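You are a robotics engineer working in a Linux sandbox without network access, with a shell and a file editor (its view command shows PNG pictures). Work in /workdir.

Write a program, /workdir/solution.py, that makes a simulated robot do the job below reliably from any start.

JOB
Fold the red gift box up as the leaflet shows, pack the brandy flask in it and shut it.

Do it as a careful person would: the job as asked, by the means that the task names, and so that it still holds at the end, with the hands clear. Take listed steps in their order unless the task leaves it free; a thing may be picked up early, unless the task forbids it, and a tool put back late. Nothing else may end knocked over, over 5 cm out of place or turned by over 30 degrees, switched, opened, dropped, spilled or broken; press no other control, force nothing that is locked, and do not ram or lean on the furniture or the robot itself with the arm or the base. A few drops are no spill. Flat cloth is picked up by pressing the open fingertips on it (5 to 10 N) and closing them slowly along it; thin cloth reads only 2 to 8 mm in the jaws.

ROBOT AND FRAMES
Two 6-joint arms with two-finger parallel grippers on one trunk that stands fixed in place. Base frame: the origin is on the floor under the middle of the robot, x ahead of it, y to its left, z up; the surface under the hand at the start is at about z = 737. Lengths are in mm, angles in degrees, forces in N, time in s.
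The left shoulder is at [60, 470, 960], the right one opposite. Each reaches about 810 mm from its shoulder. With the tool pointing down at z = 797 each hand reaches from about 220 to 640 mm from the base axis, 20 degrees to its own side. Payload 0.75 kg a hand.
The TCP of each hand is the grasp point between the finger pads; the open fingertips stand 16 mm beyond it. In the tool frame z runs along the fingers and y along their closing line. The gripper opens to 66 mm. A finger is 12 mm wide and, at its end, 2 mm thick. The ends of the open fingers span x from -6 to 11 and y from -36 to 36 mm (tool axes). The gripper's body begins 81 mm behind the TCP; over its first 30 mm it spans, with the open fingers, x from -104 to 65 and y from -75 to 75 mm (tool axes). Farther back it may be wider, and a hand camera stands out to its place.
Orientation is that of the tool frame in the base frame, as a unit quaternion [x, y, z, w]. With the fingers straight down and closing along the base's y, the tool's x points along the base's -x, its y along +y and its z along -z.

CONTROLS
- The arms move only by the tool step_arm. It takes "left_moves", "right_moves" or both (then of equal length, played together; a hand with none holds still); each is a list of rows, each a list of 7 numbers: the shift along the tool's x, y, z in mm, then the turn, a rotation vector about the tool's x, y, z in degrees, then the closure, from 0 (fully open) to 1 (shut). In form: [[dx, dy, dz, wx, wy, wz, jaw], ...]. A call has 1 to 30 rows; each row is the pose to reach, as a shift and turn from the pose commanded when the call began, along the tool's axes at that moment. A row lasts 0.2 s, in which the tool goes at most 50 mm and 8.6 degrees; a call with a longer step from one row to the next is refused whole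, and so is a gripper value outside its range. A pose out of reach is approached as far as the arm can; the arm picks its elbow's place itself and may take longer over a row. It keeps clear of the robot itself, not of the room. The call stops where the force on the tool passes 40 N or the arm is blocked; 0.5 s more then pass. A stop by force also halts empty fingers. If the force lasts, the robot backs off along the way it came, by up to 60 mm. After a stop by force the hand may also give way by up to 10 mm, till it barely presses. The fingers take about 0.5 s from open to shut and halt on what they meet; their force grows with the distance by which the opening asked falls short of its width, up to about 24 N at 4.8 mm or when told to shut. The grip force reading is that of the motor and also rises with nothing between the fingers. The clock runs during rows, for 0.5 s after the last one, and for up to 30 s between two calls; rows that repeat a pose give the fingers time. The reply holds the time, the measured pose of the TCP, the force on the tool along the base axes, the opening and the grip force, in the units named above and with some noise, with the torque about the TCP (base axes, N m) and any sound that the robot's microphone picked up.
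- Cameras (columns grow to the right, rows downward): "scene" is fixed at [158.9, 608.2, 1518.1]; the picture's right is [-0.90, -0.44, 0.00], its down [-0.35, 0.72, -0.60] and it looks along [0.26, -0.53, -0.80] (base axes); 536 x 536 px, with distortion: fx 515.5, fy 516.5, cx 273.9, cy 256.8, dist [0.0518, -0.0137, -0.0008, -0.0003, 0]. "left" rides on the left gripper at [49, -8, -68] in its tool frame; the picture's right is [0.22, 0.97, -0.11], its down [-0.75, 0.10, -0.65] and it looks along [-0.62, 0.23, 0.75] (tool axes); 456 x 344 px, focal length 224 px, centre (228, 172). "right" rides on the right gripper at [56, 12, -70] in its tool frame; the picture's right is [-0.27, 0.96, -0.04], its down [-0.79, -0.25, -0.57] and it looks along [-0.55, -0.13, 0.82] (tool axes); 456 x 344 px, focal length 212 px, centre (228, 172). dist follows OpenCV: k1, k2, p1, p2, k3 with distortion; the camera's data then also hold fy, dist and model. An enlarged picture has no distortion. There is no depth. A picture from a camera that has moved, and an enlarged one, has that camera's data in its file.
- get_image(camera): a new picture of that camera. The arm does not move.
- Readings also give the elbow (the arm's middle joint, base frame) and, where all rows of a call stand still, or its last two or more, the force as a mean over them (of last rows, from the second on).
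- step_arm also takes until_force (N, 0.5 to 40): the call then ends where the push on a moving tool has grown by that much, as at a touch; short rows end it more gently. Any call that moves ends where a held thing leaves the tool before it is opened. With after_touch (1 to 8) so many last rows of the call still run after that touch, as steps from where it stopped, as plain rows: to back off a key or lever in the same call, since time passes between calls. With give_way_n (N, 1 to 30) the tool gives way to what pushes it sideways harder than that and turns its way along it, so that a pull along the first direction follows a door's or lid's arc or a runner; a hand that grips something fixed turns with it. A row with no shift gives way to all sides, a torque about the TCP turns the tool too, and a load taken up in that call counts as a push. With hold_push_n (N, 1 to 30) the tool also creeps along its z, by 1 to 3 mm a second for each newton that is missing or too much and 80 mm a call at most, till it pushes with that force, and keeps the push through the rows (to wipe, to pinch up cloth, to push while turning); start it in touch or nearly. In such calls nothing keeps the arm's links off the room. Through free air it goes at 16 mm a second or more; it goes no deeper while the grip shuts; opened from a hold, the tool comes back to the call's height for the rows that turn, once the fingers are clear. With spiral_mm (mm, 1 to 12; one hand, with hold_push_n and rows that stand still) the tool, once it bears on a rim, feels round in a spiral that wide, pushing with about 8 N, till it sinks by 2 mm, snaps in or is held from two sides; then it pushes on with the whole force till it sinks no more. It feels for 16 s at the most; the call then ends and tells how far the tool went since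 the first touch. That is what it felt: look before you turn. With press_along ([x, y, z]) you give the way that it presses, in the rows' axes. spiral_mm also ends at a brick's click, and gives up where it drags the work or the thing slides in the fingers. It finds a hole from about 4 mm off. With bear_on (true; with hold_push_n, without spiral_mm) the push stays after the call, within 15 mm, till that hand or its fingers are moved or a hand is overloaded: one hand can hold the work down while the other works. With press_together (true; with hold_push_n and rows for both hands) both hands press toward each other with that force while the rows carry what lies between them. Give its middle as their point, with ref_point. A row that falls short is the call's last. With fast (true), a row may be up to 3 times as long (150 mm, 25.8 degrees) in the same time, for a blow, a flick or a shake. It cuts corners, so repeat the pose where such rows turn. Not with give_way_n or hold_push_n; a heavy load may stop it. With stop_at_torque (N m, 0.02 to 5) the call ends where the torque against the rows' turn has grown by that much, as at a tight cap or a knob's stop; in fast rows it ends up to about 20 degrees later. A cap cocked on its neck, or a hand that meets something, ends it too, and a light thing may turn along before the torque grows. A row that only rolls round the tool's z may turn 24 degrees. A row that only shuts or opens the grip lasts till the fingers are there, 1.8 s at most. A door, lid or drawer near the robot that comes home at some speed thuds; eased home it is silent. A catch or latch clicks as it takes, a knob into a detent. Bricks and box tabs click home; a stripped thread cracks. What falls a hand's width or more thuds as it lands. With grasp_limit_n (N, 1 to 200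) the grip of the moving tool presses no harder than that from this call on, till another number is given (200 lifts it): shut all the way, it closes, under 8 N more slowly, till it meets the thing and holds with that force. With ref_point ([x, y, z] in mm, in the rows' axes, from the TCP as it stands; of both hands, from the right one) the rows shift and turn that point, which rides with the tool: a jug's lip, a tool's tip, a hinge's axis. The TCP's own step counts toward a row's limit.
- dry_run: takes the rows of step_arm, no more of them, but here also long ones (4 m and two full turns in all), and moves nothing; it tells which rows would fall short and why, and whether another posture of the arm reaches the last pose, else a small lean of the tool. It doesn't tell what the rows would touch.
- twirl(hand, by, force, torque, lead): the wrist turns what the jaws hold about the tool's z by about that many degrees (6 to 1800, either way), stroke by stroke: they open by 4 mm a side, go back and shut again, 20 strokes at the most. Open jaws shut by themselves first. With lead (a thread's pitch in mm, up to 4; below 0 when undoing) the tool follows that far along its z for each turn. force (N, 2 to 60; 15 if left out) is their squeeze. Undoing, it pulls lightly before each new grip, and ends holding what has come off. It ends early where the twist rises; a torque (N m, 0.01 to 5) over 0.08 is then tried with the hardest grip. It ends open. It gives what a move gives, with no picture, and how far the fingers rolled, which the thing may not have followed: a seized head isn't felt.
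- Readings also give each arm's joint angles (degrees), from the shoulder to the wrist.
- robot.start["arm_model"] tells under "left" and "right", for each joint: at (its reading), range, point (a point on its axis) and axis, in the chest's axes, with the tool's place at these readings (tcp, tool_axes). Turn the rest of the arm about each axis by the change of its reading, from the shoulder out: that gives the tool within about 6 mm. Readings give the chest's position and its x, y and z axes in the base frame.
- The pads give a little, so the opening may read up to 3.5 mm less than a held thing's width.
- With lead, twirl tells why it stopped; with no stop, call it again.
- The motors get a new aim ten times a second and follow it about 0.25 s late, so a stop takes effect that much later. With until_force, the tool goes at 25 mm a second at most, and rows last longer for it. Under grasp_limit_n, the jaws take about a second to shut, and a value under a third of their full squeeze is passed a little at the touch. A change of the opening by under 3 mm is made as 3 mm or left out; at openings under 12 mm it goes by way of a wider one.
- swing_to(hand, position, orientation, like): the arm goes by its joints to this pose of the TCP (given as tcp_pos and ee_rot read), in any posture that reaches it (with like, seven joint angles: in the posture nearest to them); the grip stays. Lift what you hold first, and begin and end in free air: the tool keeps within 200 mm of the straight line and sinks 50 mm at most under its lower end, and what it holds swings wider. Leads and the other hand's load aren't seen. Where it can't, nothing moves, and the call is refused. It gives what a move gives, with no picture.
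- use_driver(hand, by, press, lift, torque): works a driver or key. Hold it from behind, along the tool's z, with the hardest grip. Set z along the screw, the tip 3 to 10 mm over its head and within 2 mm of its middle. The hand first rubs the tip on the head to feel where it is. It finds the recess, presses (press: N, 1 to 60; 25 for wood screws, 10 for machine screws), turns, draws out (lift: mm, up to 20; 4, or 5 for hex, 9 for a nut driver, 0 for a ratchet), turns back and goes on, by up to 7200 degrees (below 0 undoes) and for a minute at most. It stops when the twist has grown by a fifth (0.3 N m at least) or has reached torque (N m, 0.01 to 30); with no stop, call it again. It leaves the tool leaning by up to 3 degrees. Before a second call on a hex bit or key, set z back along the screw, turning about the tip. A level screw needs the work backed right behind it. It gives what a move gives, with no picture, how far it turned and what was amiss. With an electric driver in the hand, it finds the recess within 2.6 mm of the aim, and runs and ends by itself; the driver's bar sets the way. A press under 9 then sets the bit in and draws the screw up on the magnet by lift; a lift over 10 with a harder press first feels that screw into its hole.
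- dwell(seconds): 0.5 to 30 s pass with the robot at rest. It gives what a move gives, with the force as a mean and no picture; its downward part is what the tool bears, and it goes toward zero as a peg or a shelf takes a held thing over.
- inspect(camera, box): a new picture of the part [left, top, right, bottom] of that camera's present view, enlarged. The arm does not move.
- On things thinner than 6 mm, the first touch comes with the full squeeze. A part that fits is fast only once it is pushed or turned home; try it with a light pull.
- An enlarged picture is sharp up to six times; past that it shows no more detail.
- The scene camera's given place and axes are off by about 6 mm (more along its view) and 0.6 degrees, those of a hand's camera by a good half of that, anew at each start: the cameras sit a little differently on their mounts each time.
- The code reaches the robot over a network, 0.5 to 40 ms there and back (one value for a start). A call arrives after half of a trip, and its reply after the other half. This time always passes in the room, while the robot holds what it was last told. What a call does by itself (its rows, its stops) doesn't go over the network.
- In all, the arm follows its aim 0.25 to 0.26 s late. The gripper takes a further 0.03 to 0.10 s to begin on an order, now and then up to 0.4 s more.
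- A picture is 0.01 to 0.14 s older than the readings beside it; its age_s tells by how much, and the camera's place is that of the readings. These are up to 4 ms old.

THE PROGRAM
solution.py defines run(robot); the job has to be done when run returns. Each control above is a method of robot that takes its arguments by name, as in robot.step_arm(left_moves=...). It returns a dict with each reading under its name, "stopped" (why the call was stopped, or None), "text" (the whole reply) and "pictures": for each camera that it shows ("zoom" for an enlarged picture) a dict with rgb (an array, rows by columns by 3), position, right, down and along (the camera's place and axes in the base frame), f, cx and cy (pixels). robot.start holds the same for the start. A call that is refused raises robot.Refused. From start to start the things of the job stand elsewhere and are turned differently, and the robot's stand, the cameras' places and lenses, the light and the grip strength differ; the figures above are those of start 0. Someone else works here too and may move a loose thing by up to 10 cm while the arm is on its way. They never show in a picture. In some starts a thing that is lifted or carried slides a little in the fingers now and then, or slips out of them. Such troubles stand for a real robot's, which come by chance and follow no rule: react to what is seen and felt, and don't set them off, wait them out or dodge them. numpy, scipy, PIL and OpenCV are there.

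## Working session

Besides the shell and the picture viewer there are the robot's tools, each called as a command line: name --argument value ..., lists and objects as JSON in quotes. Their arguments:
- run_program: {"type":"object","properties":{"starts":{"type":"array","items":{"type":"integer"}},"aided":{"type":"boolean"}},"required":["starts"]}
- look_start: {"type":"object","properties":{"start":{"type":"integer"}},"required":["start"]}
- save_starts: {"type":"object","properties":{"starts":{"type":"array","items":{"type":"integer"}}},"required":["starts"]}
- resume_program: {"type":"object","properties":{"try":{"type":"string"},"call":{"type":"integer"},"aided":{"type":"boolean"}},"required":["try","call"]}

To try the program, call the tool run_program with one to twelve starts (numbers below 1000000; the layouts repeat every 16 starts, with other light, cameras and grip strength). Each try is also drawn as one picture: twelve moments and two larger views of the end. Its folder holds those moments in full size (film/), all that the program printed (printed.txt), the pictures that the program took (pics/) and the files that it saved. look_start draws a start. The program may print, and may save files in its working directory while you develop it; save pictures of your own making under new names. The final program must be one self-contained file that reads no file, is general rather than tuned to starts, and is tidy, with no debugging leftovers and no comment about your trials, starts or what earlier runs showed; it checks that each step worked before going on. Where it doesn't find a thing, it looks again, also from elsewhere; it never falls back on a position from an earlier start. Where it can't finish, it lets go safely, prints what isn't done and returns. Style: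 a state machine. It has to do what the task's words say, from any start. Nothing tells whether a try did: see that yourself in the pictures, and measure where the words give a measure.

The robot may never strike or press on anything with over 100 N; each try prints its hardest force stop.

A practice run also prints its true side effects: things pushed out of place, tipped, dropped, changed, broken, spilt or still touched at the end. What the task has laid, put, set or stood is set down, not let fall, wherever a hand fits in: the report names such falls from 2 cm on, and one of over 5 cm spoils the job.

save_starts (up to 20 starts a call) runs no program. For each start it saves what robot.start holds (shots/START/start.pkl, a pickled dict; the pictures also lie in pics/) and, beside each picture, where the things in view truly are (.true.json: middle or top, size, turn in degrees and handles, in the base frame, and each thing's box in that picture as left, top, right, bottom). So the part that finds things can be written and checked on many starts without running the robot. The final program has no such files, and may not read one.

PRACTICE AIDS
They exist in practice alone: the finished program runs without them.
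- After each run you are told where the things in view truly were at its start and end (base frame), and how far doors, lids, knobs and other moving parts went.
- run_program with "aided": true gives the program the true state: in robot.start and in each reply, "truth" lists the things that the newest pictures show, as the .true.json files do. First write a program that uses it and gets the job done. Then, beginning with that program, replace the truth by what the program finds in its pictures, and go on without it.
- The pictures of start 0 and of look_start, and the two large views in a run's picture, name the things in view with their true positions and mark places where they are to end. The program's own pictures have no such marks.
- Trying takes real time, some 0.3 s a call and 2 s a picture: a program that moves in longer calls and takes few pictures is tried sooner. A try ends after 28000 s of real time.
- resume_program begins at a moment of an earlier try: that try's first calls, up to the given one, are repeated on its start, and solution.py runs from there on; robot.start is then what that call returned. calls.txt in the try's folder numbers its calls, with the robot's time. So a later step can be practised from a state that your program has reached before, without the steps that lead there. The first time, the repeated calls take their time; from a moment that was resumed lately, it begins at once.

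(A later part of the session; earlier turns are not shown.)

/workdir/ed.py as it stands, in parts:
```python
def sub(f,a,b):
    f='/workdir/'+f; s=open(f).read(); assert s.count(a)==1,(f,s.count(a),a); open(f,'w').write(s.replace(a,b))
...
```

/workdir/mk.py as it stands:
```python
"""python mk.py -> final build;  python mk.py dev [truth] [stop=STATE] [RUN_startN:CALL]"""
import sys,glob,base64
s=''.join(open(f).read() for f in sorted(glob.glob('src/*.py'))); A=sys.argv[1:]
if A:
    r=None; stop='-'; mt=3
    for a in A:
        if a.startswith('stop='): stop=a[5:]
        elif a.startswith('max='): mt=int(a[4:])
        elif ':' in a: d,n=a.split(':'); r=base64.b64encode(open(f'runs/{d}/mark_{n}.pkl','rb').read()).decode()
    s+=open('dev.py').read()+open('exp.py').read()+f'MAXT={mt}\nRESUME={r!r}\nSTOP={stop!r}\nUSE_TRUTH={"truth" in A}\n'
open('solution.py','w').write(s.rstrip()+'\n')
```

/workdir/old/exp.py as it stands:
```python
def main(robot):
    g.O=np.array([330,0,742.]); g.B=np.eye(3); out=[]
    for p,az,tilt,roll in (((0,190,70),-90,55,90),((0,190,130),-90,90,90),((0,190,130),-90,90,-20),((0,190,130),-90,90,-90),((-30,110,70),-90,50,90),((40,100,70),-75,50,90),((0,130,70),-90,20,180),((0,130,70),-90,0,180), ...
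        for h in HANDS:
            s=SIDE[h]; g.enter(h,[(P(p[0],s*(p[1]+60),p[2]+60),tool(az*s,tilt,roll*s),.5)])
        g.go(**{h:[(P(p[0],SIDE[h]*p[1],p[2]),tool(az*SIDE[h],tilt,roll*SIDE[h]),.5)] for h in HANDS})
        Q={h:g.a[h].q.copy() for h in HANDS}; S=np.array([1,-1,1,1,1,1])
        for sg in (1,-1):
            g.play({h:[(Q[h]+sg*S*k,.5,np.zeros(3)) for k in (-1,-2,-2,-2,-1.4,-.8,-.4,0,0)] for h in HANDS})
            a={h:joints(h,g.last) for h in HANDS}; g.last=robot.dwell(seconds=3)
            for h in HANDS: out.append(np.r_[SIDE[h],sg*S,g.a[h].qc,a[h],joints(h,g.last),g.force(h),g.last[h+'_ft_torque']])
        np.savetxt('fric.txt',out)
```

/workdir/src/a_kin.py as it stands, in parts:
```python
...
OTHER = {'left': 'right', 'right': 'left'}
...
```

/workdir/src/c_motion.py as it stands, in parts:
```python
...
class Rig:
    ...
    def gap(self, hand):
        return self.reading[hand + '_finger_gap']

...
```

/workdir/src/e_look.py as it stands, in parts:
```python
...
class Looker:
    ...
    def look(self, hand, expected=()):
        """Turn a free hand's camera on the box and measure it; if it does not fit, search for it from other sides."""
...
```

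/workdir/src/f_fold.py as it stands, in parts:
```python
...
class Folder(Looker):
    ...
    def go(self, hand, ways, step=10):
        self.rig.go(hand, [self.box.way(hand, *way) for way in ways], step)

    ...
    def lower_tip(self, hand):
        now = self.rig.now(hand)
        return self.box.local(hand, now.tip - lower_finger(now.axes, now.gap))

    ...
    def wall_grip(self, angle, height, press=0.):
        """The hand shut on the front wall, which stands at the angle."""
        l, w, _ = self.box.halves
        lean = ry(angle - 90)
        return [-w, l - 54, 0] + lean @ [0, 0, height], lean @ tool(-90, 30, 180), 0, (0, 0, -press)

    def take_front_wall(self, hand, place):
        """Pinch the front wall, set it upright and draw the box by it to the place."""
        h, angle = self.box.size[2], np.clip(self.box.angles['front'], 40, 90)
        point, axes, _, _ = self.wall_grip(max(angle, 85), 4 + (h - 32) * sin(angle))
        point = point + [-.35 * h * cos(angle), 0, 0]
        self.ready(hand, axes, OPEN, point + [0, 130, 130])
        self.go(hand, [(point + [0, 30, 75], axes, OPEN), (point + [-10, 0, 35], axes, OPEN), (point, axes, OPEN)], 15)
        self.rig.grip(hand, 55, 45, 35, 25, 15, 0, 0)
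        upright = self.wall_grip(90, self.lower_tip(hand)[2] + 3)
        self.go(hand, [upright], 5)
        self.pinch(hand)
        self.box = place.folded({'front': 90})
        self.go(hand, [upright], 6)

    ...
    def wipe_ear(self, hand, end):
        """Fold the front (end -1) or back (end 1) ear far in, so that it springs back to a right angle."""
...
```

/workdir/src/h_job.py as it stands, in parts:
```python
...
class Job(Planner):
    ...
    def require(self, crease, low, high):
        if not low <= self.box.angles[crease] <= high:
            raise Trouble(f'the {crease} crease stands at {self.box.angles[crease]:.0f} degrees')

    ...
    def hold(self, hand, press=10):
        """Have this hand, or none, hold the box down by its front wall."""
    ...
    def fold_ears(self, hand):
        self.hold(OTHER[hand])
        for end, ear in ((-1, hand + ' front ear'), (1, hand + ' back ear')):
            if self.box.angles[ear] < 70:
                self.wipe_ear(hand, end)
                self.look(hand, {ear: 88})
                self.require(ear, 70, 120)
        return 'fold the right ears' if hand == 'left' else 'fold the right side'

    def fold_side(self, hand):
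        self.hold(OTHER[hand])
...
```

```bash
cd /workdir; for d in runs/07[23]_*; do echo -n "${d#runs/} "; grep -h "hold+1[34]" $d/full.txt | grep -o "t[0-9]* [lr] [-0-9,]* g[0-9]* " | awk '{split($3,a,","); printf "%s z%s %s; ",$1,a[3],$4}'; grep -h "wipe_ear+1[23]" $d/full.txt | grep -o "[lr][fb]e=[0-9]*\|\[.*\]" | tr '\n' ' ' | cut -c1-170; echo; done | grep -v "^$"
```

```text
072_start0 t0 z35 g3; t0 z29 g2; t0 z29 g2; t0 z24 g2; t0 z141 g40; t0 z23 g2; t0 z23 g2; lfe=156 [-0 0 0] [-0 0 0] lbe=151 [-0 0 0] [-0 0 0] rfe=156 [ 0 -0 1] [ 0 -0 1] rbe=149 [0 0 0] [0 0 0] 
072_start1 t0 z29 g3; t0 z20 g2; t0 z20 g2; t0 z19 g2; t0 z22 g2; t0 z18 g2; t0 z135 g40; t0 z18 g2; t0 z18 g2; lfe=155 [-0 -1 0] [-0 -1 0] lbe=152 [-0 -1 0] [-0 -1 0] rfe=157 [-0 -1 0] [-0 -1 0] rbe=154 [-0 -1 0] [-0 -1 0] 
072_start2 t0 z45 g3; t0 z33 g2; t0 z33 g2; t0 z32 g2; lfe=154 [-3 -0 -0] [-3 -0 -0] lbe=150 [-3 -0 -0] [-3 -0 -0] rfe=165 [-1 3 0] [-1 3 0] rbe=152 [-3 0 -1] [-3 0 -1] 
072_start3 
072_start4 t0 z32 g2; t0 z23 g2; t0 z23 g2; t0 z20 g2; t0 z141 g40; t0 z19 g2; t0 z20 g2; lfe=154 [1 1 1] [1 1 1] lbe=152 [1 1 1] [1 1 1] rfe=157 [1 0 0] [1 0 0] rbe=152 [1 1 0] [1 1 0] 
072_start6 t0 z29 g3; t0 z23 g2; t0 z23 g2; t0 z18 g2; t0 z137 g40; t0 z17 g2; t0 z19 g2; lfe=154 [-1 0 -0] [-1 0 -0] lbe=152 [-1 0 -0] [-1 0 -0] rfe=158 [-1 1 1] [-1 1 1] rbe=150 [-1 1 0] [-1 1 0] 
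073_start1 t0 z18 g6; t0 z16 g2; t0 z16 g2; t0 z20 g2; t0 z137 g40; t0 z19 g2; t0 z17 g2; lfe=156 [ 2 -3 -2] [ 2 -3 -2] lbe=167 [-6 0 3] [-6 0 3] rfe=157 [-0 -1 0] [-0 -1 0] rbe=154 [-0 -1 0] [-0 -1 0] 
073_start10 t0 z18 g8; t0 z19 g2; t0 z19 g2; t0 z20 g2; t0 z140 g40; t0 z18 g2; t0 z20 g2; lfe=154 rbe= [ 2 -3 -2] [ 2 -3 -2] lbe=166 [-4 2 2] [-4 2 2] rfe=156 [-0 1 0] [-0 1 0] rbe=154 [0 0 0] [0 0 0] 
073_start2 t0 z29 g2; t0 z27 g2; t0 z27 g2; t0 z29 g2; t0 z30 g2; t0 z29 g2; lfe=156 [-3 -0 -0] [-3 -0 -0] lbe=149 [-2 1 -0] [-2 1 -0] rfe=150 [-2 1 -1] [-2 1 -1] rbe=151 [-2 0 -1] [-2 0 -1] 
073_start3 
073_start4 t7 z38 g2; t7 z39 g2; t0 z21 g5; lfe=47 [ 23 -19 -5] [ 23 -19 -5] lfe=47 [ 23 -19 -5] [ 23 -19 -5] lfe=113 [-1 -8 1] [-1 -8 1] 
073_start5 
073_start7 
073_start8 t0 z28 g2; t0 z25 g3; t0 z23 g3; t0 z24 g2; t0 z144 g40; t0 z23 g2; t0 z25 g2; lfe=156 [-0 -0 -0] [-0 -0 -0] lbe=154 [-0 -0 -0] [-0 -0 -0] rfe=152 [ 0 -0 1] [ 0 -0 1] rbe=152 [ 0 -0 1] [ 0 -0 1] 
```

```bash
cd /workdir && cat > e.py <<'E'
from ed import *
L,F,J,C,G='src/e_look.py','src/f_fold.py','src/h_job.py','src/c_motion.py','src/g_plan.py'
sub(F,"""        upright = self.wall_grip(90, self.lower_tip(hand)[2] + 3)
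        self.go(hand, [upright], 5)
""","""        height = self.lower_tip(hand)[2] + 3
        upright = self.wall_grip(90, height)
        self.go(hand, [upright], 5)
        if self.rig.gap(hand) > 4:
            self.go(hand, [self.wall_grip(95, height - 3, 6), self.wall_grip(115, height - 1, 8), upright], 3)
""")
sub(J,"""        self.hold(OTHER[hand])
        for end, ear in ((-1, hand + ' front ear'), (1, hand + ' back ear')):
            if self.box.angles[ear] < 70:
                self.wipe_ear(hand, end)
                self.look(hand, {ear: 88})
                self.require(ear, 70, 120)
""","""        for end, ear in ((-1, hand + ' front ear'), (1, hand + ' back ear')):
            for _ in range(3):
                if self.box.angles[ear] < 74:
                    self.hold(OTHER[hand])
                    self.wipe_ear(hand, end)
                    self.look(hand, {ear: 88})
            self.require(ear, 70, 120)
""")
E
python e.py; cat fk.sh; (timeout 500 bash fk.sh 2>&1 | cut -c1-250)
```

```text
(python fake.py 0 1 2 3 4 5 6 7 > /tmp/f1.txt 2>&1) & python fake.py 8 9 10 11 12 13 14 15 > /tmp/f2.txt 2>&1; wait; cat /tmp/f1.txt /tmp/f2.txt | cut -d'|' -f1 | tail -n 16; sed -n 2p /tmp/f1.txt | cut -d'|' -f2
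0  [335.   0.] park r20,-15 e20 [ 520. -340.] pe17 
1  [335.   0.] park r0,-15 e30 [ 520. -340.] pe18 
2  [335.   0.] park r20,-15 e27 [ 520. -340.] nudge l at [190. 122.] by 100 [313. 189.] 2 pe18 
3  [285.   0.] park r40,-15 e11 [ 480. -340.] nudge l at [184. 120.] by 75 [252. 165.] 2 pe17 
4  [305.   0.] park r0,-15 e33 [ 500. -340.] pe18 
5  [350.   0.] park l54,-40 e-8 [ 460. -190.] park r0,-15 e13 [ 540. -340.] nudge l at [130. 109.] by 75 [359. 104.] 19 pe18 
6  [375.  15.] park r40,-15 e18 [ 560. -340.] nudge l at [169. 119.] by 150 [386.  88.] -3 pe16 
7  [285.  30.] park r54,-15 e7 [ 460. -340.] pe18 
8  [285.   0.] park r0,-15 e19 [ 460. -340.] pe17 
9  [285.  30.] park r0,-15 e16 [ 460. -340.] nudge l at [-21. 197.] by 150 [294.  40.] -34 pe17 
10  [335.   0.] park r0,-15 e24 [ 520. -340.] nudge l at [177. 115.] by 100 [314.  46.] 25 pe16 
11  [335.   0.] park r0,-15 e27 [ 520. -340.] pe18 
12  [365.   0.] park r0,-15 e22 [ 560. -340.] nudge l at [182. 122.] by 125 [373.  90.] 4 pe17 
13  [335.   0.] park r0,-15 e0 [ 520. -340.] pe17 
14  [335.   0.] park r20,-15 e15 [ 520. -340.] pe18 
15  [335.   0.] park r40,-15 e12 [ 520. -340.] pe17 
 tip_lid.lreach=2 back_up.rreach=6 6s
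```

```bash
cd /workdir; python mk.py dev max=3
```

```text
(no output)
```

run_program --starts '[2,3,4,5,7,9,10,11,12,13,14,15]' --aided true

```text
start 2: the program ran to its end; ended at 1359 s after 610 calls; force stops 0; side effects: none; picture: runs/076_start2/film.png
truly, at the start (base frame, mm): red gift box middle [344.0, 239.0, 746.0], turned -71.0 degrees; brandy flask middle [519.0, -239.0, 757.0], turned -21.0 degrees; red gift box inside top [348.0, 240.0, 748.0], turned -71.0 degrees; red gift box front wall middle [266.0, 213.0, 746.0], turned to 0.0 degrees (shut 90.0, open 0.0); red gift box back wall middle [423.0, 265.0, 746.0], turned to -0.0 degrees (shut 90.0, open 0.0); red gift box left outer wall middle [307.0, 349.0, 746.0], turned to -0.0 degrees (shut 90.0, open 0.0); red gift box right front ear middle [302.0, 110.0, 746.0], turned to -0.0 degrees (shut 90.0, open 0.0); red gift box left front ear middle [233.0, 317.0, 746.0], turned to -0.0 degrees (shut 90.0, open 0.0); red gift box right outer wall middle [381.0, 129.0, 746.0], turned to -0.0 degrees (shut 90.0, open 0.0); red gift box left back ear middle [386.0, 368.0, 746.0], turned to 0.0 degrees (shut 90.0, open 0.0); red gift box right inner wall middle [400.0, 72.0, 746.0], turned to -0.0 degrees (shut 90.0, open 0.0); red gift box left wall top middle [298.0, 378.0, 746.0], turned to -0.0 degrees (shut 90.0, open 0.0); red gift box right back ear middle [456.0, 161.0, 746.0], turned to 0.0 degrees (shut 90.0, open 0.0); red gift box right wall top middle [391.0, 100.0, 746.0], turned to -0.0 degrees (shut 90.0, open 0.0); red gift box left inner wall middle [288.0, 406.0, 746.0], turned to -0.0 degrees (shut 90.0, open 0.0); red gift box lid middle [499.0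, 291.0, 746.0], turned to -0.0 degrees (shut 90.0, open 0.0)
truly, at the end (base frame, mm): red gift box middle [329.0, 11.0, 746.0], turned -91.0 degrees; red gift box right wall top middle [328.0, -75.0, 801.0], turned to 80.3 degrees (shut 90.0, open 0.0); red gift box right outer wall middle [328.0, -78.0, 774.0], turned to 89.6 degrees (shut 90.0, open 0.0); red gift box right lid wing middle [328.0, -67.0, 778.0], turned to 88.8 degrees (shut 90.0, open 0.0); red gift box right inner wall middle [328.0, -71.0, 775.0], turned to 98.8 degrees (shut 90.0, open 0.0); red gift box right front ear middle [296.0, -74.0, 772.0], turned to 89.5 degrees (shut 90.0, open 0.0); red gift box lid middle [329.0, 11.0, 798.0], turned to 91.1 degrees (shut 90.0, open 0.0); red gift box front wall middle [273.0, 11.0, 773.0], turned to 89.0 degrees (shut 90.0, open 0.0); red gift box tuck flap middle [276.0, 11.0, 772.0], turned to 88.4 degrees (shut 90.0, open 0.0); red gift box back wall middle [384.0, 10.0, 774.0], turned to 91.4 degrees (shut 90.0, open 0.0); red gift box left wall top middle [330.0, 96.0, 801.0], turned to 81.6 degrees (shut 90.0, open 0.0); red gift box left lid wing middle [330.0, 88.0, 778.0], turned to 88.8 degrees (shut 90.0, open 0.0); red gift box left inner wall middle [330.0, 92.0, 775.0], turned to 97.6 degrees (shut 90.0, open 0.0); red gift box left front ear middle [298.0, 97.0, 772.0], turned to 89.5 degrees (shut 90.0, open 0.0); red gift box left outer wall middle [330.0, 100.0, 774.0], turned to 89.5 degrees (shut 90.0, open 0.0); red gift box left back ear middle [361.0, 96.0, 771.0], turned to 89.5 degrees (shut 90.0, open 0.0)
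truly, parts that move: red gift box front wall turns from 90 (shut) to 0 (open) degrees: 0 at the start, 0 to 91.4 on the way, 89 at the end; red gift box back wall turns from 90 (shut) to 0 (open) degrees: -0 at the start, -0.1 to 137.1 on the way, 91.4 at the end; red gift box left outer wall turns from 90 (shut) to 0 (open) degrees: -0 at the start, -4 to 90.3 on the way, 89.5 at the end; red gift box right front ear turns from 90 (shut) to 0 (open) degrees: -0 at the start, -0 to 156.5 on the way, 89.5 at the end; red gift box left front ear turns from 90 (shut) to 0 (open) degrees: -0 at the start, -0 to 165.3 on the way, 89.5 at the end; red gift box right outer wall turns from 90 (shut) to 0 (open) degrees: -0 at the start, -4 to 90.5 on the way, 89.6 at the end; red gift box left back ear turns from 90 (shut) to 0 (open) degrees: 0 at the start, -3.7 to 149.9 on the way, 89.5 at the end; red gift box right inner wall turns from 90 (shut) to 0 (open) degrees: -0 at the start, -0 to 123.7 on the way, 98.8 at the end
fold the left side: the left inner wall did not roll over

start 3: the program ran to its end; ended at 1186 s after 502 calls; force stops 0; side effects: none; picture: runs/076_start3/film.png
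truly, at the start (base frame, mm): red gift box middle [276.0, 203.0, 743.0], turned -75.0 degrees; brandy flask middle [449.0, 6.0, 754.0], turned 12.0 degrees; red gift box inside top [280.0, 204.0, 745.0], turned -75.0 degrees; red gift box right inner wall middle [322.0, 35.0, 743.0], turned to -0.0 degrees (shut 90.0, open 0.0); red gift box right wall top middle [314.0, 63.0, 743.0], turned to -0.0 degrees (shut 90.0, open 0.0); red gift box right outer wall middle [306.0, 92.0, 743.0], turned to -0.0 degrees (shut 90.0, open 0.0); red gift box right front ear middle [228.0, 78.0, 743.0], turned to -0.0 degrees (shut 90.0, open 0.0); red gift box right back ear middle [381.0, 120.0, 743.0], turned to 0.0 degrees (shut 90.0, open 0.0); red gift box front wall middle [199.0, 182.0, 743.0], turned to 0.0 degrees (shut 90.0, open 0.0); red gift box right lid wing middle [456.0, 153.0, 743.0], turned to 0.0 degrees (shut 90.0, open 0.0); red gift box back wall middle [354.0, 225.0, 743.0], turned to -0.0 degrees (shut 90.0, open 0.0); red gift box left lid wing middle [405.0, 339.0, 743.0], turned to 0.0 degrees (shut 90.0, open 0.0); red gift box left back ear middle [323.0, 328.0, 743.0], turned to 0.0 degrees (shut 90.0, open 0.0); red gift box lid middle [429.0, 246.0, 743.0], turned to -0.0 degrees (shut 90.0, open 0.0); red gift box left wall top middle [237.0, 343.0, 743.0], turned to -0.0 degrees (shut 90.0, open 0.0); red gift box left outer wall middle [245.0, 314.0, 743.0], turned to -0.0 degrees (shut 90.0, open 0.0)
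truly, at the end (base frame, mm): red gift box middle [375.0, 19.0, 743.0], turned -95.0 degrees; brandy flask middle [581.0, -247.0, 754.0], turned -6.0 degrees; red gift box inside top [379.0, 18.0, 745.0], turned -95.0 degrees; red gift box right lid wing middle [439.0, -83.0, 849.0], turned to 0.1 degrees (shut 90.0, open 0.0); red gift box right wall top middle [366.0, -102.0, 789.0], turned to 39.8 degrees (shut 90.0, open 0.0); red gift box right inner wall middle [368.0, -77.0, 800.0], turned to 71.0 degrees (shut 90.0, open 0.0); red gift box right outer wall middle [367.0, -86.0, 765.0], turned to 51.7 degrees (shut 90.0, open 0.0); red gift box right front ear middle [317.0, -63.0, 778.0], turned to 87.4 degrees (shut 90.0, open 0.0); red gift box right back ear middle [405.0, -70.0, 773.0], turned to 87.5 degrees (shut 90.0, open 0.0)
truly, parts that move: red gift box right inner wall turns from 90 (shut) to 0 (open) degrees: -0 at the start, -1.6 to 122.3 on the way, 71 at the end; red gift box right wall top turns from 90 (shut) to 0 (open) degrees: -0 at the start, -0.7 to 125.7 on the way, 39.8 at the end; red gift box right outer wall turns from 90 (shut) to 0 (open) degrees: -0 at the start, -5 to 90.5 on the way, 51.7 at the end; red gift box right front ear turns from 90 (shut) to 0 (open) degrees: -0 at the start, -0 to 148.8 on the way, 87.4 at the end; red gift box right back ear turns from 90 (shut) to 0 (open) degrees: 0 at the start, -3.4 to 151 on the way, 87.5 at the end; red gift box front wall turns from 90 (shut) to 0 (open) degrees: 0 at the start, 0 to 92.7 on the way, 51.6 at the end; red gift box right lid wing turns from 90 (shut) to 0 (open) degrees: 0 at the start, 0 to 0.1 on the way, 0.1 at the end; red gift box back wall turns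 from 90 (shut) to 0 (open) degrees: -0 at the start, -0 to 136.9 on the way, 77.1 at the end
fold the right side: the right inner wall did not roll over
fold the right side: the right side wall did not click home
fold the right side: the right side wall did not click home

start 4: the program ran to its end; ended at 1243 s after 557 calls; force stops 0; side effects: none; picture: runs/076_start4/film.png
truly, at the start (base frame, mm): red gift box middle [289.0, 98.0, 745.0], turned -99.0 degrees; brandy flask middle [391.0, -246.0, 756.0], turned 98.0 degrees; red gift box inside top [294.0, 97.0, 746.0], turned -99.0 degrees; red gift box left back ear middle [384.0, 203.0, 745.0], turned to 0.0 degrees (shut 90.0, open 0.0); red gift box left outer wall middle [307.0, 218.0, 745.0], turned to -0.0 degrees (shut 90.0, open 0.0); red gift box left wall top middle [311.0, 245.0, 745.0], turned to 0.0 degrees (shut 90.0, open 0.0); red gift box left inner wall middle [315.0, 271.0, 745.0], turned to 0.0 degrees (shut 90.0, open 0.0); red gift box left lid wing middle [462.0, 176.0, 745.0], turned to 0.0 degrees (shut 90.0, open 0.0); red gift box back wall middle [368.0, 86.0, 745.0], turned to -0.0 degrees (shut 90.0, open 0.0); red gift box right inner wall middle [264.0, -75.0, 745.0], turned to 0.0 degrees (shut 90.0, open 0.0); red gift box left front ear middle [230.0, 226.0, 745.0], turned to -0.0 degrees (shut 90.0, open 0.0); red gift box right wall top middle [267.0, -49.0, 745.0], turned to 0.0 degrees (shut 90.0, open 0.0); red gift box right back ear middle [349.0, -30.0, 745.0], turned to 0.0 degrees (shut 90.0, open 0.0); red gift box lid middle [445.0, 75.0, 745.0], turned to -0.0 degrees (shut 90.0, open 0.0); red gift box right outer wall middle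 [271.0, -22.0, 745.0], turned to -0.0 degrees (shut 90.0, open 0.0); red gift box front wall middle [211.0, 110.0, 745.0], turned to 0.0 degrees (shut 90.0, open 0.0)
truly, at the end (base frame, mm): red gift box middle [357.0, 38.0, 745.0], turned -81.0 degrees; brandy flask middle [357.0, 38.0, 758.0], turned -82.0 degrees; red gift box inside top [362.0, 38.0, 746.0], turned -81.0 degrees; red gift box right lid wing middle [370.0, -48.0, 810.0], turned to 87.1 degrees (shut 90.0, open 0.0); red gift box right wall top middle [371.0, -55.0, 792.0], turned to 94.1 degrees (shut 90.0, open 0.0)
truly, parts that move: red gift box left back ear turns from 90 (shut) to 0 (open) degrees: 0 at the start, -3.9 to 152.7 on the way, 89.5 at the end; red gift box left outer wall turns from 90 (shut) to 0 (open) degrees: -0 at the start, -5.4 to 89.9 on the way, 89.4 at the end; red gift box left wall top turns from 90 (shut) to 0 (open) degrees: 0 at the start, -0.2 to 133.5 on the way, 94.5 at the end; red gift box left inner wall turns from 90 (shut) to 0 (open) degrees: 0 at the start, -0.7 to 108.5 on the way, 84.6 at the end; red gift box left lid wing turns from 90 (shut) to 0 (open) degrees: 0 at the start, -2.6 to 120.2 on the way, 87.1 at the end; red gift box back wall turns from 90 (shut) to 0 (open) degrees: -0 at the start, -0.1 to 137.2 on the way, 91.6 at the end; red gift box right inner wall turns from 90 (shut) to 0 (open) degrees: 0 at the start, -0.3 to 122.1 on the way, 85.4 at the end; red gift box left front ear turns from 90 (shut) to 0 (open) degrees: -0 at the start, -0 to 154.9 on the way, 89.5 at the end
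shut the lid: the right hand cannot reach [433.  26. 759.]
shut the lid: the right hand cannot reach [433.  26. 759.]
shut the lid: the right hand cannot reach [436.  13. 764.]

start 5: the program ran to its end; ended at 1347 s after 639 calls; force stops 0; side effects: none; picture: runs/076_start5/film.png
truly, at the start (base frame, mm): red gift box middle [345.0, 131.0, 749.0], turned -54.0 degrees; brandy flask middle [611.0, -40.0, 760.0], turned -65.0 degrees; red gift box inside top [348.0, 133.0, 751.0], turned -54.0 degrees; red gift box left lid wing middle [407.0, 293.0, 749.0], turned to 0.0 degrees (shut 90.0, open 0.0); red gift box left back ear middle [339.0, 261.0, 749.0], turned to 0.0 degrees (shut 90.0, open 0.0); red gift box tuck flap middle [517.0, 257.0, 749.0], turned to -0.0 degrees (shut 90.0, open 0.0); red gift box lid middle [462.0, 217.0, 749.0], turned to -0.0 degrees (shut 90.0, open 0.0); red gift box back wall middle [404.0, 175.0, 749.0], turned to -0.0 degrees (shut 90.0, open 0.0); red gift box left outer wall middle [278.0, 222.0, 749.0], turned to -0.0 degrees (shut 90.0, open 0.0); red gift box left wall top middle [263.0, 242.0, 749.0], turned to 0.0 degrees (shut 90.0, open 0.0); red gift box left inner wall middle [248.0, 263.0, 749.0], turned to 0.0 degrees (shut 90.0, open 0.0); leaflet middle [680.0, 387.0, 880.0], turned -75.0 degrees; red gift box right lid wing middle [518.0, 142.0, 749.0], turned to 0.0 degrees (shut 90.0, open 0.0); red gift box left front ear middle [223.0, 176.0, 749.0], turned to -0.0 degrees (shut 90.0, open 0.0); red gift box right back ear middle [467.0, 87.0, 749.0], turned to 0.0 degrees (shut 90.0, open 0.0); red gift box front wall middle [286.0, 88.0, 749.0], turned to 0.0 degrees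 (shut 90.0, open 0.0)
truly, at the end (base frame, mm): red gift box middle [327.0, 28.0, 749.0], turned -89.0 degrees; red gift box inside top [331.0, 28.0, 751.0], turned -89.0 degrees; red gift box right wall top middle [329.0, -59.0, 794.0], turned to 94.3 degrees (shut 90.0, open 0.0); red gift box right front ear middle [300.0, -59.0, 771.0], turned to 89.4 degrees (shut 90.0, open 0.0); red gift box right lid wing middle [328.0, -51.0, 779.0], turned to 87.9 degrees (shut 90.0, open 0.0); red gift box right outer wall middle [329.0, -62.0, 772.0], turned to 89.4 degrees (shut 90.0, open 0.0); red gift box right inner wall middle [329.0, -55.0, 772.0], turned to 85.1 degrees (shut 90.0, open 0.0); red gift box right back ear middle [358.0, -58.0, 770.0], turned to 89.4 degrees (shut 90.0, open 0.0); red gift box lid middle [328.0, 28.0, 795.0], turned to 87.9 degrees (shut 90.0, open 0.0); red gift box tuck flap middle [279.0, 26.0, 776.0], turned to 91.5 degrees (shut 90.0, open 0.0); red gift box front wall middle [276.0, 27.0, 771.0], turned to 89.0 degrees (shut 90.0, open 0.0); red gift box back wall middle [378.0, 29.0, 772.0], turned to 91.5 degrees (shut 90.0, open 0.0); red gift box left wall top middle [326.0, 114.0, 794.0], turned to 95.0 degrees (shut 90.0, open 0.0); red gift box left lid wing middle [325.0, 107.0, 779.0], turned to 88.3 degrees (shut 90.0, open 0.0); red gift box left front ear middle [296.0, 114.0, 771.0], turned to 89.4 degrees (shut 90.0, open 0.0); red gift box left inner wall middle [326.0, 111.0, 772.0], turned to 84.1 degrees (shut 90.0, open 0.0)
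truly, parts that move: red gift box left lid wing turns from 90 (shut) to 0 (open) degrees: 0 at the start, 0 to 109.4 on the way, 88.3 at the end; red gift box left back ear turns from 90 (shut) to 0 (open) degrees: 0 at the start, -4.9 to 146.1 on the way, 89.4 at the end; red gift box tuck flap turns from 90 (shut) to 0 (open) degrees: -0 at the start, -0 to 122.9 on the way, 91.5 at the end; red gift box lid turns from 90 (shut) to 0 (open) degrees: -0 at the start, -56.6 to 87.9 on the way, 87.9 at the end; red gift box back wall turns from 90 (shut) to 0 (open) degrees: -0 at the start, -0 to 137.8 on the way, 91.5 at the end; red gift box left outer wall turns from 90 (shut) to 0 (open) degrees: -0 at the start, -2.3 to 89.7 on the way, 89.4 at the end; red gift box left wall top turns from 90 (shut) to 0 (open) degrees: 0 at the start, -2.3 to 128.8 on the way, 95 at the end; red gift box left inner wall turns from 90 (shut) to 0 (open) degrees: 0 at the start, -1 to 94.9 on the way, 84.1 at the end
clear the table: the left hand cannot reach [ 474. -167.  774.]

start 7: the program ran to its end; ended at 1332 s after 599 calls; force stops 0; side effects: none; picture: runs/076_start7/film.png
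truly, at the start (base frame, mm): red gift box middle [256.0, 6.0, 746.0], turned -129.0 degrees; brandy flask middle [244.0, -251.0, 757.0], turned -52.0 degrees; red gift box inside top [259.0, 4.0, 747.0], turned -129.0 degrees; red gift box back wall middle [312.0, -40.0, 746.0], turned to -0.0 degrees (shut 90.0, open 0.0); red gift box left outer wall middle [330.0, 96.0, 746.0], turned to -0.0 degrees (shut 90.0, open 0.0); red gift box front wall middle [201.0, 51.0, 746.0], turned to 0.0 degrees (shut 90.0, open 0.0); red gift box left back ear middle [380.0, 46.0, 746.0], turned to 0.0 degrees (shut 90.0, open 0.0); red gift box left front ear middle [271.0, 136.0, 746.0], turned to -0.0 degrees (shut 90.0, open 0.0); red gift box left wall top middle [348.0, 118.0, 746.0], turned to 0.0 degrees (shut 90.0, open 0.0); red gift box lid middle [366.0, -84.0, 746.0], turned to -0.0 degrees (shut 90.0, open 0.0); red gift box tuck flap middle [417.0, -127.0, 746.0], turned to -0.0 degrees (shut 90.0, open 0.0); red gift box left inner wall middle [365.0, 138.0, 746.0], turned to 0.0 degrees (shut 90.0, open 0.0); red gift box left lid wing middle [429.0, -9.0, 746.0], turned to 0.0 degrees (shut 90.0, open 0.0); red gift box right outer wall middle [182.0, -85.0, 746.0], turned to -0.0 degrees (shut 90.0, open 0.0); red gift box right back ear middle [241.0, -124.0, 746.0], turned to 0.0 degrees (shut 90.0, open 0.0); red gift box right lid wing middle [304.0, -161.0, 746.0], turned to 0.0 degrees (shut 90.0, open 0.0)
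truly, at the end (base frame, mm): red gift box middle [334.0, 23.0, 746.0], turned -91.0 degrees; brandy flask middle [334.0, 21.0, 760.0], turned -91.0 degrees; red gift box inside top [338.0, 23.0, 747.0], turned -91.0 degrees; red gift box right wall top middle [332.0, -66.0, 794.0], turned to 93.9 degrees (shut 90.0, open 0.0); red gift box right outer wall middle [332.0, -70.0, 770.0], turned to 89.4 degrees (shut 90.0, open 0.0); red gift box right lid wing middle [332.0, -58.0, 775.0], turned to 88.5 degrees (shut 90.0, open 0.0); red gift box right inner wall middle [332.0, -62.0, 770.0], turned to 85.3 degrees (shut 90.0, open 0.0); red gift box right back ear middle [359.0, -67.0, 768.0], turned to 89.4 degrees (shut 90.0, open 0.0); red gift box lid middle [334.0, 23.0, 792.0], turned to 90.6 degrees (shut 90.0, open 0.0); red gift box tuck flap middle [289.0, 24.0, 770.0], turned to 88.9 degrees (shut 90.0, open 0.0); red gift box front wall middle [286.0, 24.0, 770.0], turned to 89.0 degrees (shut 90.0, open 0.0); red gift box back wall middle [381.0, 22.0, 770.0], turned to 91.4 degrees (shut 90.0, open 0.0); red gift box left wall top middle [336.0, 113.0, 794.0], turned to 94.0 degrees (shut 90.0, open 0.0); red gift box left lid wing middle [336.0, 105.0, 775.0], turned to 88.5 degrees (shut 90.0, open 0.0); red gift box left inner wall middle [336.0, 109.0, 770.0], turned to 85.2 degrees (shut 90.0, open 0.0); red gift box left outer wall middle [336.0, 116.0, 770.0], turned to 89.4 degrees (shut 90.0, open 0.0)
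truly, parts that move: red gift box back wall turns from 90 (shut) to 0 (open) degrees: -0 at the start, -0 to 137.3 on the way, 91.4 at the end; red gift box left outer wall turns from 90 (shut) to 0 (open) degrees: -0 at the start, -6.3 to 90.5 on the way, 89.4 at the end; red gift box front wall turns from 90 (shut) to 0 (open) degrees: 0 at the start, 0 to 91.6 on the way, 89 at the end; red gift box left back ear turns from 90 (shut) to 0 (open) degrees: 0 at the start, -3.9 to 151.6 on the way, 89.4 at the end; red gift box left front ear turns from 90 (shut) to 0 (open) degrees: -0 at the start, -0 to 157 on the way, 89.4 at the end; red gift box left wall top turns from 90 (shut) to 0 (open) degrees: 0 at the start, -0.1 to 109 on the way, 94 at the end; red gift box lid turns from 90 (shut) to 0 (open) degrees: -0 at the start, -55.4 to 90.6 on the way, 90.6 at the end; red gift box tuck flap turns from 90 (shut) to 0 (open) degrees: -0 at the start, -0 to 121.9 on the way, 88.9 at the end

start 9: the program ran to its end; ended at 1243 s after 567 calls; force stops 0; side effects: none; picture: runs/076_start9/film.png
truly, at the start (base frame, mm): red gift box middle [356.0, 178.0, 739.0], turned -134.0 degrees; brandy flask middle [286.0, -142.0, 750.0], turned -27.0 degrees; red gift box inside top [359.0, 175.0, 741.0], turned -134.0 degrees; red gift box left inner wall middle [475.0, 302.0, 739.0], turned to 0.0 degrees (shut 90.0, open 0.0); red gift box left wall top middle [455.0, 281.0, 739.0], turned to -0.0 degrees (shut 90.0, open 0.0); red gift box right back ear middle [337.0, 44.0, 739.0], turned to 0.0 degrees (shut 90.0, open 0.0); red gift box left front ear middle [374.0, 312.0, 739.0], turned to -0.0 degrees (shut 90.0, open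 0.0); red gift box right inner wall middle [236.0, 54.0, 739.0], turned to 0.0 degrees (shut 90.0, open 0.0); red gift box left outer wall middle [435.0, 261.0, 739.0], turned to -0.0 degrees (shut 90.0, open 0.0); red gift box right wall top middle [256.0, 74.0, 739.0], turned to -0.0 degrees (shut 90.0, open 0.0); red gift box right outer wall middle [276.0, 95.0, 739.0], turned to -0.0 degrees (shut 90.0, open 0.0); red gift box right lid wing middle [405.0, -4.0, 739.0], turned to 0.0 degrees (shut 90.0, open 0.0); red gift box left back ear middle [489.0, 202.0, 739.0], turned to 0.0 degrees (shut 90.0, open 0.0); red gift box front wall middle [297.0, 234.0, 739.0], turned to 0.0 degrees (shut 90.0, open 0.0); red gift box right front ear middle [222.0, 154.0, 739.0], turned to -0.0 degrees (shut 90.0, open 0.0); red gift box back wall middle [414.0, 121.0, 739.0], turned to -0.0 degrees (shut 90.0, open 0.0)
truly, at the end (base frame, mm): red gift box middle [338.0, 12.0, 739.0], turned -88.0 degrees; red gift box inside top [343.0, 12.0, 741.0], turned -88.0 degrees; red gift box right wall top middle [341.0, -74.0, 791.0], turned to 83.6 degrees (shut 90.0, open 0.0); red gift box right outer wall middle [341.0, -78.0, 765.0], turned to 89.5 degrees (shut 90.0, open 0.0); red gift box right front ear middle [309.0, -75.0, 764.0], turned to 89.5 degrees (shut 90.0, open 0.0); red gift box right lid wing middle [341.0, -66.0, 770.0], turned to 88.7 degrees (shut 90.0, open 0.0); red gift box right inner wall middle [341.0, -70.0, 767.0], turned to 95.5 degrees (shut 90.0, open 0.0); red gift box right back ear middle [372.0, -73.0, 763.0], turned to 89.5 degrees (shut 90.0, open 0.0); red gift box lid middle [338.0, 12.0, 788.0], turned to 91.2 degrees (shut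 90.0, open 0.0); red gift box front wall middle [282.0, 10.0, 765.0], turned to 89.1 degrees (shut 90.0, open 0.0); red gift box tuck flap middle [285.0, 10.0, 764.0], turned to 88.3 degrees (shut 90.0, open 0.0); red gift box back wall middle [393.0, 14.0, 765.0], turned to 91.3 degrees (shut 90.0, open 0.0); red gift box left wall top middle [335.0, 98.0, 790.0], turned to 92.1 degrees (shut 90.0, open 0.0); red gift box left lid wing middle [335.0, 90.0, 770.0], turned to 88.6 degrees (shut 90.0, open 0.0); red gift box left inner wall middle [335.0, 94.0, 766.0], turned to 87.2 degrees (shut 90.0, open 0.0); red gift box left front ear middle [303.0, 97.0, 764.0], turned to 89.5 degrees (shut 90.0, open 0.0)
truly, parts that move: red gift box left inner wall turns from 90 (shut) to 0 (open) degrees: 0 at the start, -2.5 to 109.2 on the way, 87.2 at the end; red gift box left wall top turns from 90 (shut) to 0 (open) degrees: -0 at the start, -0.7 to 131.7 on the way, 92.1 at the end; red gift box right back ear turns from 90 (shut) to 0 (open) degrees: 0 at the start, -4.2 to 153 on the way, 89.5 at the end; red gift box left front ear turns from 90 (shut) to 0 (open) degrees: -0 at the start, -0 to 152.6 on the way, 89.5 at the end; red gift box right inner wall turns from 90 (shut) to 0 (open) degrees: 0 at the start, -0.7 to 122.1 on the way, 95.5 at the end; red gift box left outer wall turns from 90 (shut) to 0 (open) degrees: -0 at the start, -3.2 to 90.4 on the way, 89.5 at the end; red gift box right wall top turns from 90 (shut) to 0 (open) degrees: -0 at the start, -2 to 133 on the way, 83.6 at the end; red gift box right outer wall turns from 90 (shut) to 0 (open) degrees: -0 at the start, -3.5 to 90.6 on the way, 89.5 at the end

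start 10: the program ran to its end; ended at 1286 s after 577 calls; force stops 0; side effects: none; picture: runs/076_start10/film.png
truly, at the start (base frame, mm): red gift box middle [320.0, 106.0, 735.0], turned -48.0 degrees; brandy flask middle [334.0, -264.0, 746.0], turned 29.0 degrees; red gift box inside top [323.0, 108.0, 736.0], turned -48.0 degrees; red gift box back wall middle [377.0, 157.0, 735.0], turned to -0.0 degrees (shut 90.0, open 0.0); red gift box left back ear middle [303.0, 236.0, 735.0], turned to 0.0 degrees (shut 90.0, open 0.0); red gift box left lid wing middle [369.0, 278.0, 735.0], turned to 0.0 degrees (shut 90.0, open 0.0); red gift box lid middle [432.0, 208.0, 735.0], turned to -0.0 degrees (shut 90.0, open 0.0); red gift box right front ear middle [338.0, -25.0, 735.0], turned to -0.0 degrees (shut 90.0, open 0.0); red gift box left outer wall middle [244.0, 189.0, 735.0], turned to -0.0 degrees (shut 90.0, open 0.0); red gift box tuck flap middle [485.0, 256.0, 735.0], turned to -0.0 degrees (shut 90.0, open 0.0); red gift box left wall top middle [226.0, 209.0, 735.0], turned to 0.0 degrees (shut 90.0, open 0.0); red gift box left inner wall middle [208.0, 228.0, 735.0], turned to 0.0 degrees (shut 90.0, open 0.0); red gift box right lid wing middle [497.0, 139.0, 735.0], turned to 0.0 degrees (shut 90.0, open 0.0); red gift box right inner wall middle [432.0, -17.0, 735.0], turned to 0.0 degrees (shut 90.0, open 0.0); red gift box right back ear middle [449.0, 76.0, 735.0], turned to 0.0 degrees (shut 90.0, open 0.0); red gift box right wall top middle [415.0, 2.0, 735.0], turned to 0.0 degrees (shut 90.0, open 0.0)
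truly, at the end (base frame, mm): red gift box middle [351.0, 39.0, 735.0], turned -76.0 degrees; brandy flask middle [353.0, 38.0, 748.0], turned 103.0 degrees; red gift box inside top [356.0, 40.0, 736.0], turned -76.0 degrees
truly, parts that move: red gift box back wall turns from 90 (shut) to 0 (open) degrees: -0 at the start, -0 to 137 on the way, 91.5 at the end; red gift box left back ear turns from 90 (shut) to 0 (open) degrees: 0 at the start, -3.6 to 155.1 on the way, 89.5 at the end; red gift box left lid wing turns from 90 (shut) to 0 (open) degrees: 0 at the start, -8.2 to 118.7 on the way, 87.2 at the end; red gift box lid turns from 90 (shut) to 0 (open) degrees: -0 at the start, -56.8 to 77.1 on the way, 54.9 at the end; red gift box right front ear turns from 90 (shut) to 0 (open) degrees: -0 at the start, -0 to 155.4 on the way, 89.4 at the end; red gift box left outer wall turns from 90 (shut) to 0 (open) degrees: -0 at the start, -6.2 to 90.6 on the way, 89.4 at the end; red gift box tuck flap turns from 90 (shut) to 0 (open) degrees: -0 at the start, -0 to 123.3 on the way, 71.9 at the end; red gift box left wall top turns from 90 (shut) to 0 (open) degrees: 0 at the start, -2.2 to 135 on the way, 94.9 at the end
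shut the lid: the right hand cannot reach [433.   3. 759.]
shut the lid: the right hand cannot reach [433.   3. 759.]
shut the lid: the right hand cannot reach [433.   3. 759.]

start 11: the program ran to its end; ended at 1307 s after 614 calls; force stops 0; side effects: none; picture: runs/076_start11/film.png
truly, at the start (base frame, mm): red gift box middle [348.0, 141.0, 746.0], turned -94.0 degrees; brandy flask middle [360.0, -122.0, 757.0], turned 92.0 degrees; red gift box inside top [351.0, 141.0, 747.0], turned -94.0 degrees; red gift box left inner wall middle [361.0, 315.0, 746.0], turned to 0.0 degrees (shut 90.0, open 0.0); red gift box left back ear middle [426.0, 249.0, 746.0], turned to 0.0 degrees (shut 90.0, open 0.0); red gift box left wall top middle [359.0, 289.0, 746.0], turned to 0.0 degrees (shut 90.0, open 0.0); red gift box left outer wall middle [357.0, 261.0, 746.0], turned to -0.0 degrees (shut 90.0, open 0.0); red gift box left lid wing middle [495.0, 232.0, 746.0], turned to 0.0 degrees (shut 90.0, open 0.0); red gift box right inner wall middle [334.0, -33.0, 746.0], turned to 0.0 degrees (shut 90.0, open 0.0); red gift box right wall top middle [336.0, -6.0, 746.0], turned to 0.0 degrees (shut 90.0, open 0.0); red gift box right front ear middle [270.0, 33.0, 746.0], turned to -0.0 degrees (shut 90.0, open 0.0); red gift box right outer wall middle [339.0, 21.0, 746.0], turned to -0.0 degrees (shut 90.0, open 0.0); red gift box left front ear middle [288.0, 260.0, 746.0], turned to -0.0 degrees (shut 90.0, open 0.0); red gift box right back ear middle [408.0, 23.0, 746.0], turned to 0.0 degrees (shut 90.0, open 0.0); red gift box back wall middle [418.0, 136.0, 746.0], turned to -0.0 degrees (shut 90.0, open 0.0); red gift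 box front wall middle [278.0, 146.0, 746.0], turned to 0.0 degrees (shut 90.0, open 0.0)
truly, at the end (base frame, mm): red gift box middle [330.0, 26.0, 746.0], turned -86.0 degrees; red gift box inside top [333.0, 26.0, 747.0], turned -86.0 degrees; red gift box right wall top middle [336.0, -67.0, 793.0], turned to 93.7 degrees (shut 90.0, open 0.0); red gift box right outer wall middle [336.0, -71.0, 770.0], turned to 89.4 degrees (shut 90.0, open 0.0); red gift box right lid wing middle [336.0, -60.0, 775.0], turned to 88.5 degrees (shut 90.0, open 0.0); red gift box right inner wall middle [336.0, -64.0, 770.0], turned to 85.4 degrees (shut 90.0, open 0.0); red gift box lid middle [330.0, 26.0, 792.0], turned to 90.5 degrees (shut 90.0, open 0.0); red gift box tuck flap middle [286.0, 23.0, 770.0], turned to 89.0 degrees (shut 90.0, open 0.0); red gift box front wall middle [283.0, 23.0, 769.0], turned to 89.1 degrees (shut 90.0, open 0.0); red gift box back wall middle [376.0, 29.0, 770.0], turned to 91.4 degrees (shut 90.0, open 0.0); red gift box left wall top middle [324.0, 120.0, 793.0], turned to 94.8 degrees (shut 90.0, open 0.0); red gift box left lid wing middle [324.0, 112.0, 775.0], turned to 88.5 degrees (shut 90.0, open 0.0); red gift box left inner wall middle [324.0, 116.0, 770.0], turned to 84.3 degrees (shut 90.0, open 0.0); red gift box left outer wall middle [323.0, 123.0, 770.0], turned to 89.4 degrees (shut 90.0, open 0.0)
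truly, parts that move: red gift box left inner wall turns from 90 (shut) to 0 (open) degrees: 0 at the start, -3.1 to 108.3 on the way, 84.3 at the end; red gift box left back ear turns from 90 (shut) to 0 (open) degrees: 0 at the start, -4.2 to 148.2 on the way, 89.4 at the end; red gift box left wall top turns from 90 (shut) to 0 (open) degrees: 0 at the start, -2.8 to 137.8 on the way, 94.8 at the end; red gift box left outer wall turns from 90 (shut) to 0 (open) degrees: -0 at the start, -11.2 to 90.3 on the way, 89.4 at the end; red gift box left lid wing turns from 90 (shut) to 0 (open) degrees: 0 at the start, 0 to 111.3 on the way, 88.5 at the end; red gift box right inner wall turns from 90 (shut) to 0 (open) degrees: 0 at the start, -1.7 to 119.5 on the way, 85.4 at the end; red gift box right wall top turns from 90 (shut) to 0 (open) degrees: 0 at the start, -3.7 to 115.6 on the way, 93.7 at the end; red gift box right front ear turns from 90 (shut) to 0 (open) degrees: -0 at the start, -0 to 159.8 on the way, 89.4 at the end
pack the flask: stopped in row 8 (right hand): the held thing left the tool; the commanded pose is now the measured one

start 12: the program ran to its end; ended at 1098 s after 467 calls; force stops 0; side effects: none; picture: runs/076_start12/film.png
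truly, at the start (base frame, mm): red gift box middle [405.0, 159.0, 737.0], turned -65.0 degrees; brandy flask middle [466.0, -223.0, 748.0], turned -19.0 degrees; red gift box inside top [409.0, 161.0, 738.0], turned -65.0 degrees; red gift box right front ear middle [379.0, 28.0, 737.0], turned to -0.0 degrees (shut 90.0, open 0.0); red gift box left outer wall middle [356.0, 265.0, 737.0], turned to -0.0 degrees (shut 90.0, open 0.0); red gift box left wall top middle [344.0, 293.0, 737.0], turned to -0.0 degrees (shut 90.0, open 0.0); red gift box left back ear middle [430.0, 291.0, 737.0], turned to 0.0 degrees (shut 90.0, open 0.0); red gift box right inner wall middle [478.0, 0.0, 737.0], turned to -0.0 degrees (shut 90.0, open 0.0); red gift box left inner wall middle [332.0, 319.0, 737.0], turned to -0.0 degrees (shut 90.0, open 0.0); red gift box right wall top middle [466.0, 26.0, 737.0], turned to -0.0 degrees (shut 90.0, open 0.0); red gift box left front ear middle [289.0, 226.0, 737.0], turned to -0.0 degrees (shut 90.0, open 0.0); red gift box back wall middle [477.0, 192.0, 737.0], turned to -0.0 degrees (shut 90.0, open 0.0); red gift box right outer wall middle [453.0, 53.0, 737.0], turned to -0.0 degrees (shut 90.0, open 0.0); red gift box front wall middle [333.0, 126.0, 737.0], turned to 0.0 degrees (shut 90.0, open 0.0); red gift box left lid wing middle [508.0, 314.0, 737.0], turned to 0.0 degrees (shut 90.0, open 0.0); red gift box lid middle [548.0, 225.0, 737.0], turned to -0.0 degrees (shut 90.0, open 0.0)
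truly, at the end (base frame, mm): red gift box middle [356.0, 15.0, 737.0], turned -89.0 degrees; brandy flask middle [501.0, -430.0, 748.0], turned -85.0 degrees; red gift box inside top [360.0, 15.0, 738.0], turned -89.0 degrees; red gift box right lid wing middle [406.0, -82.0, 842.0], turned to 0.9 degrees (shut 90.0, open 0.0); red gift box right wall top middle [357.0, -72.0, 791.0], turned to 82.6 degrees (shut 90.0, open 0.0); red gift box right outer wall middle [357.0, -75.0, 764.0], turned to 89.5 degrees (shut 90.0, open 0.0); red gift box right back ear middle [387.0, -71.0, 763.0], turned to 89.4 degrees (shut 90.0, open 0.0); red gift box right inner wall middle [357.0, -68.0, 765.0], turned to 96.6 degrees (shut 90.0, open 0.0); red gift box right front ear middle [327.0, -72.0, 762.0], turned to 89.5 degrees (shut 90.0, open 0.0); red gift box tuck flap middle [398.0, 15.0, 915.0], turned to 1.3 degrees (shut 90.0, open 0.0); red gift box lid middle [405.0, 16.0, 841.0], turned to 7.0 degrees (shut 90.0, open 0.0); red gift box back wall middle [409.0, 16.0, 764.0], turned to 88.5 degrees (shut 90.0, open 0.0); red gift box front wall middle [303.0, 15.0, 763.0], turned to 90.2 degrees (shut 90.0, open 0.0); red gift box left lid wing middle [404.0, 113.0, 842.0], turned to 0.2 degrees (shut 90.0, open 0.0); red gift box left back ear middle [386.0, 103.0, 763.0], turned to 86.2 degrees (shut 90.0, open 0.0); red gift box left front ear middle [325.0, 102.0, 762.0], turned to 87.4 degrees (shut 90.0, open 0.0)
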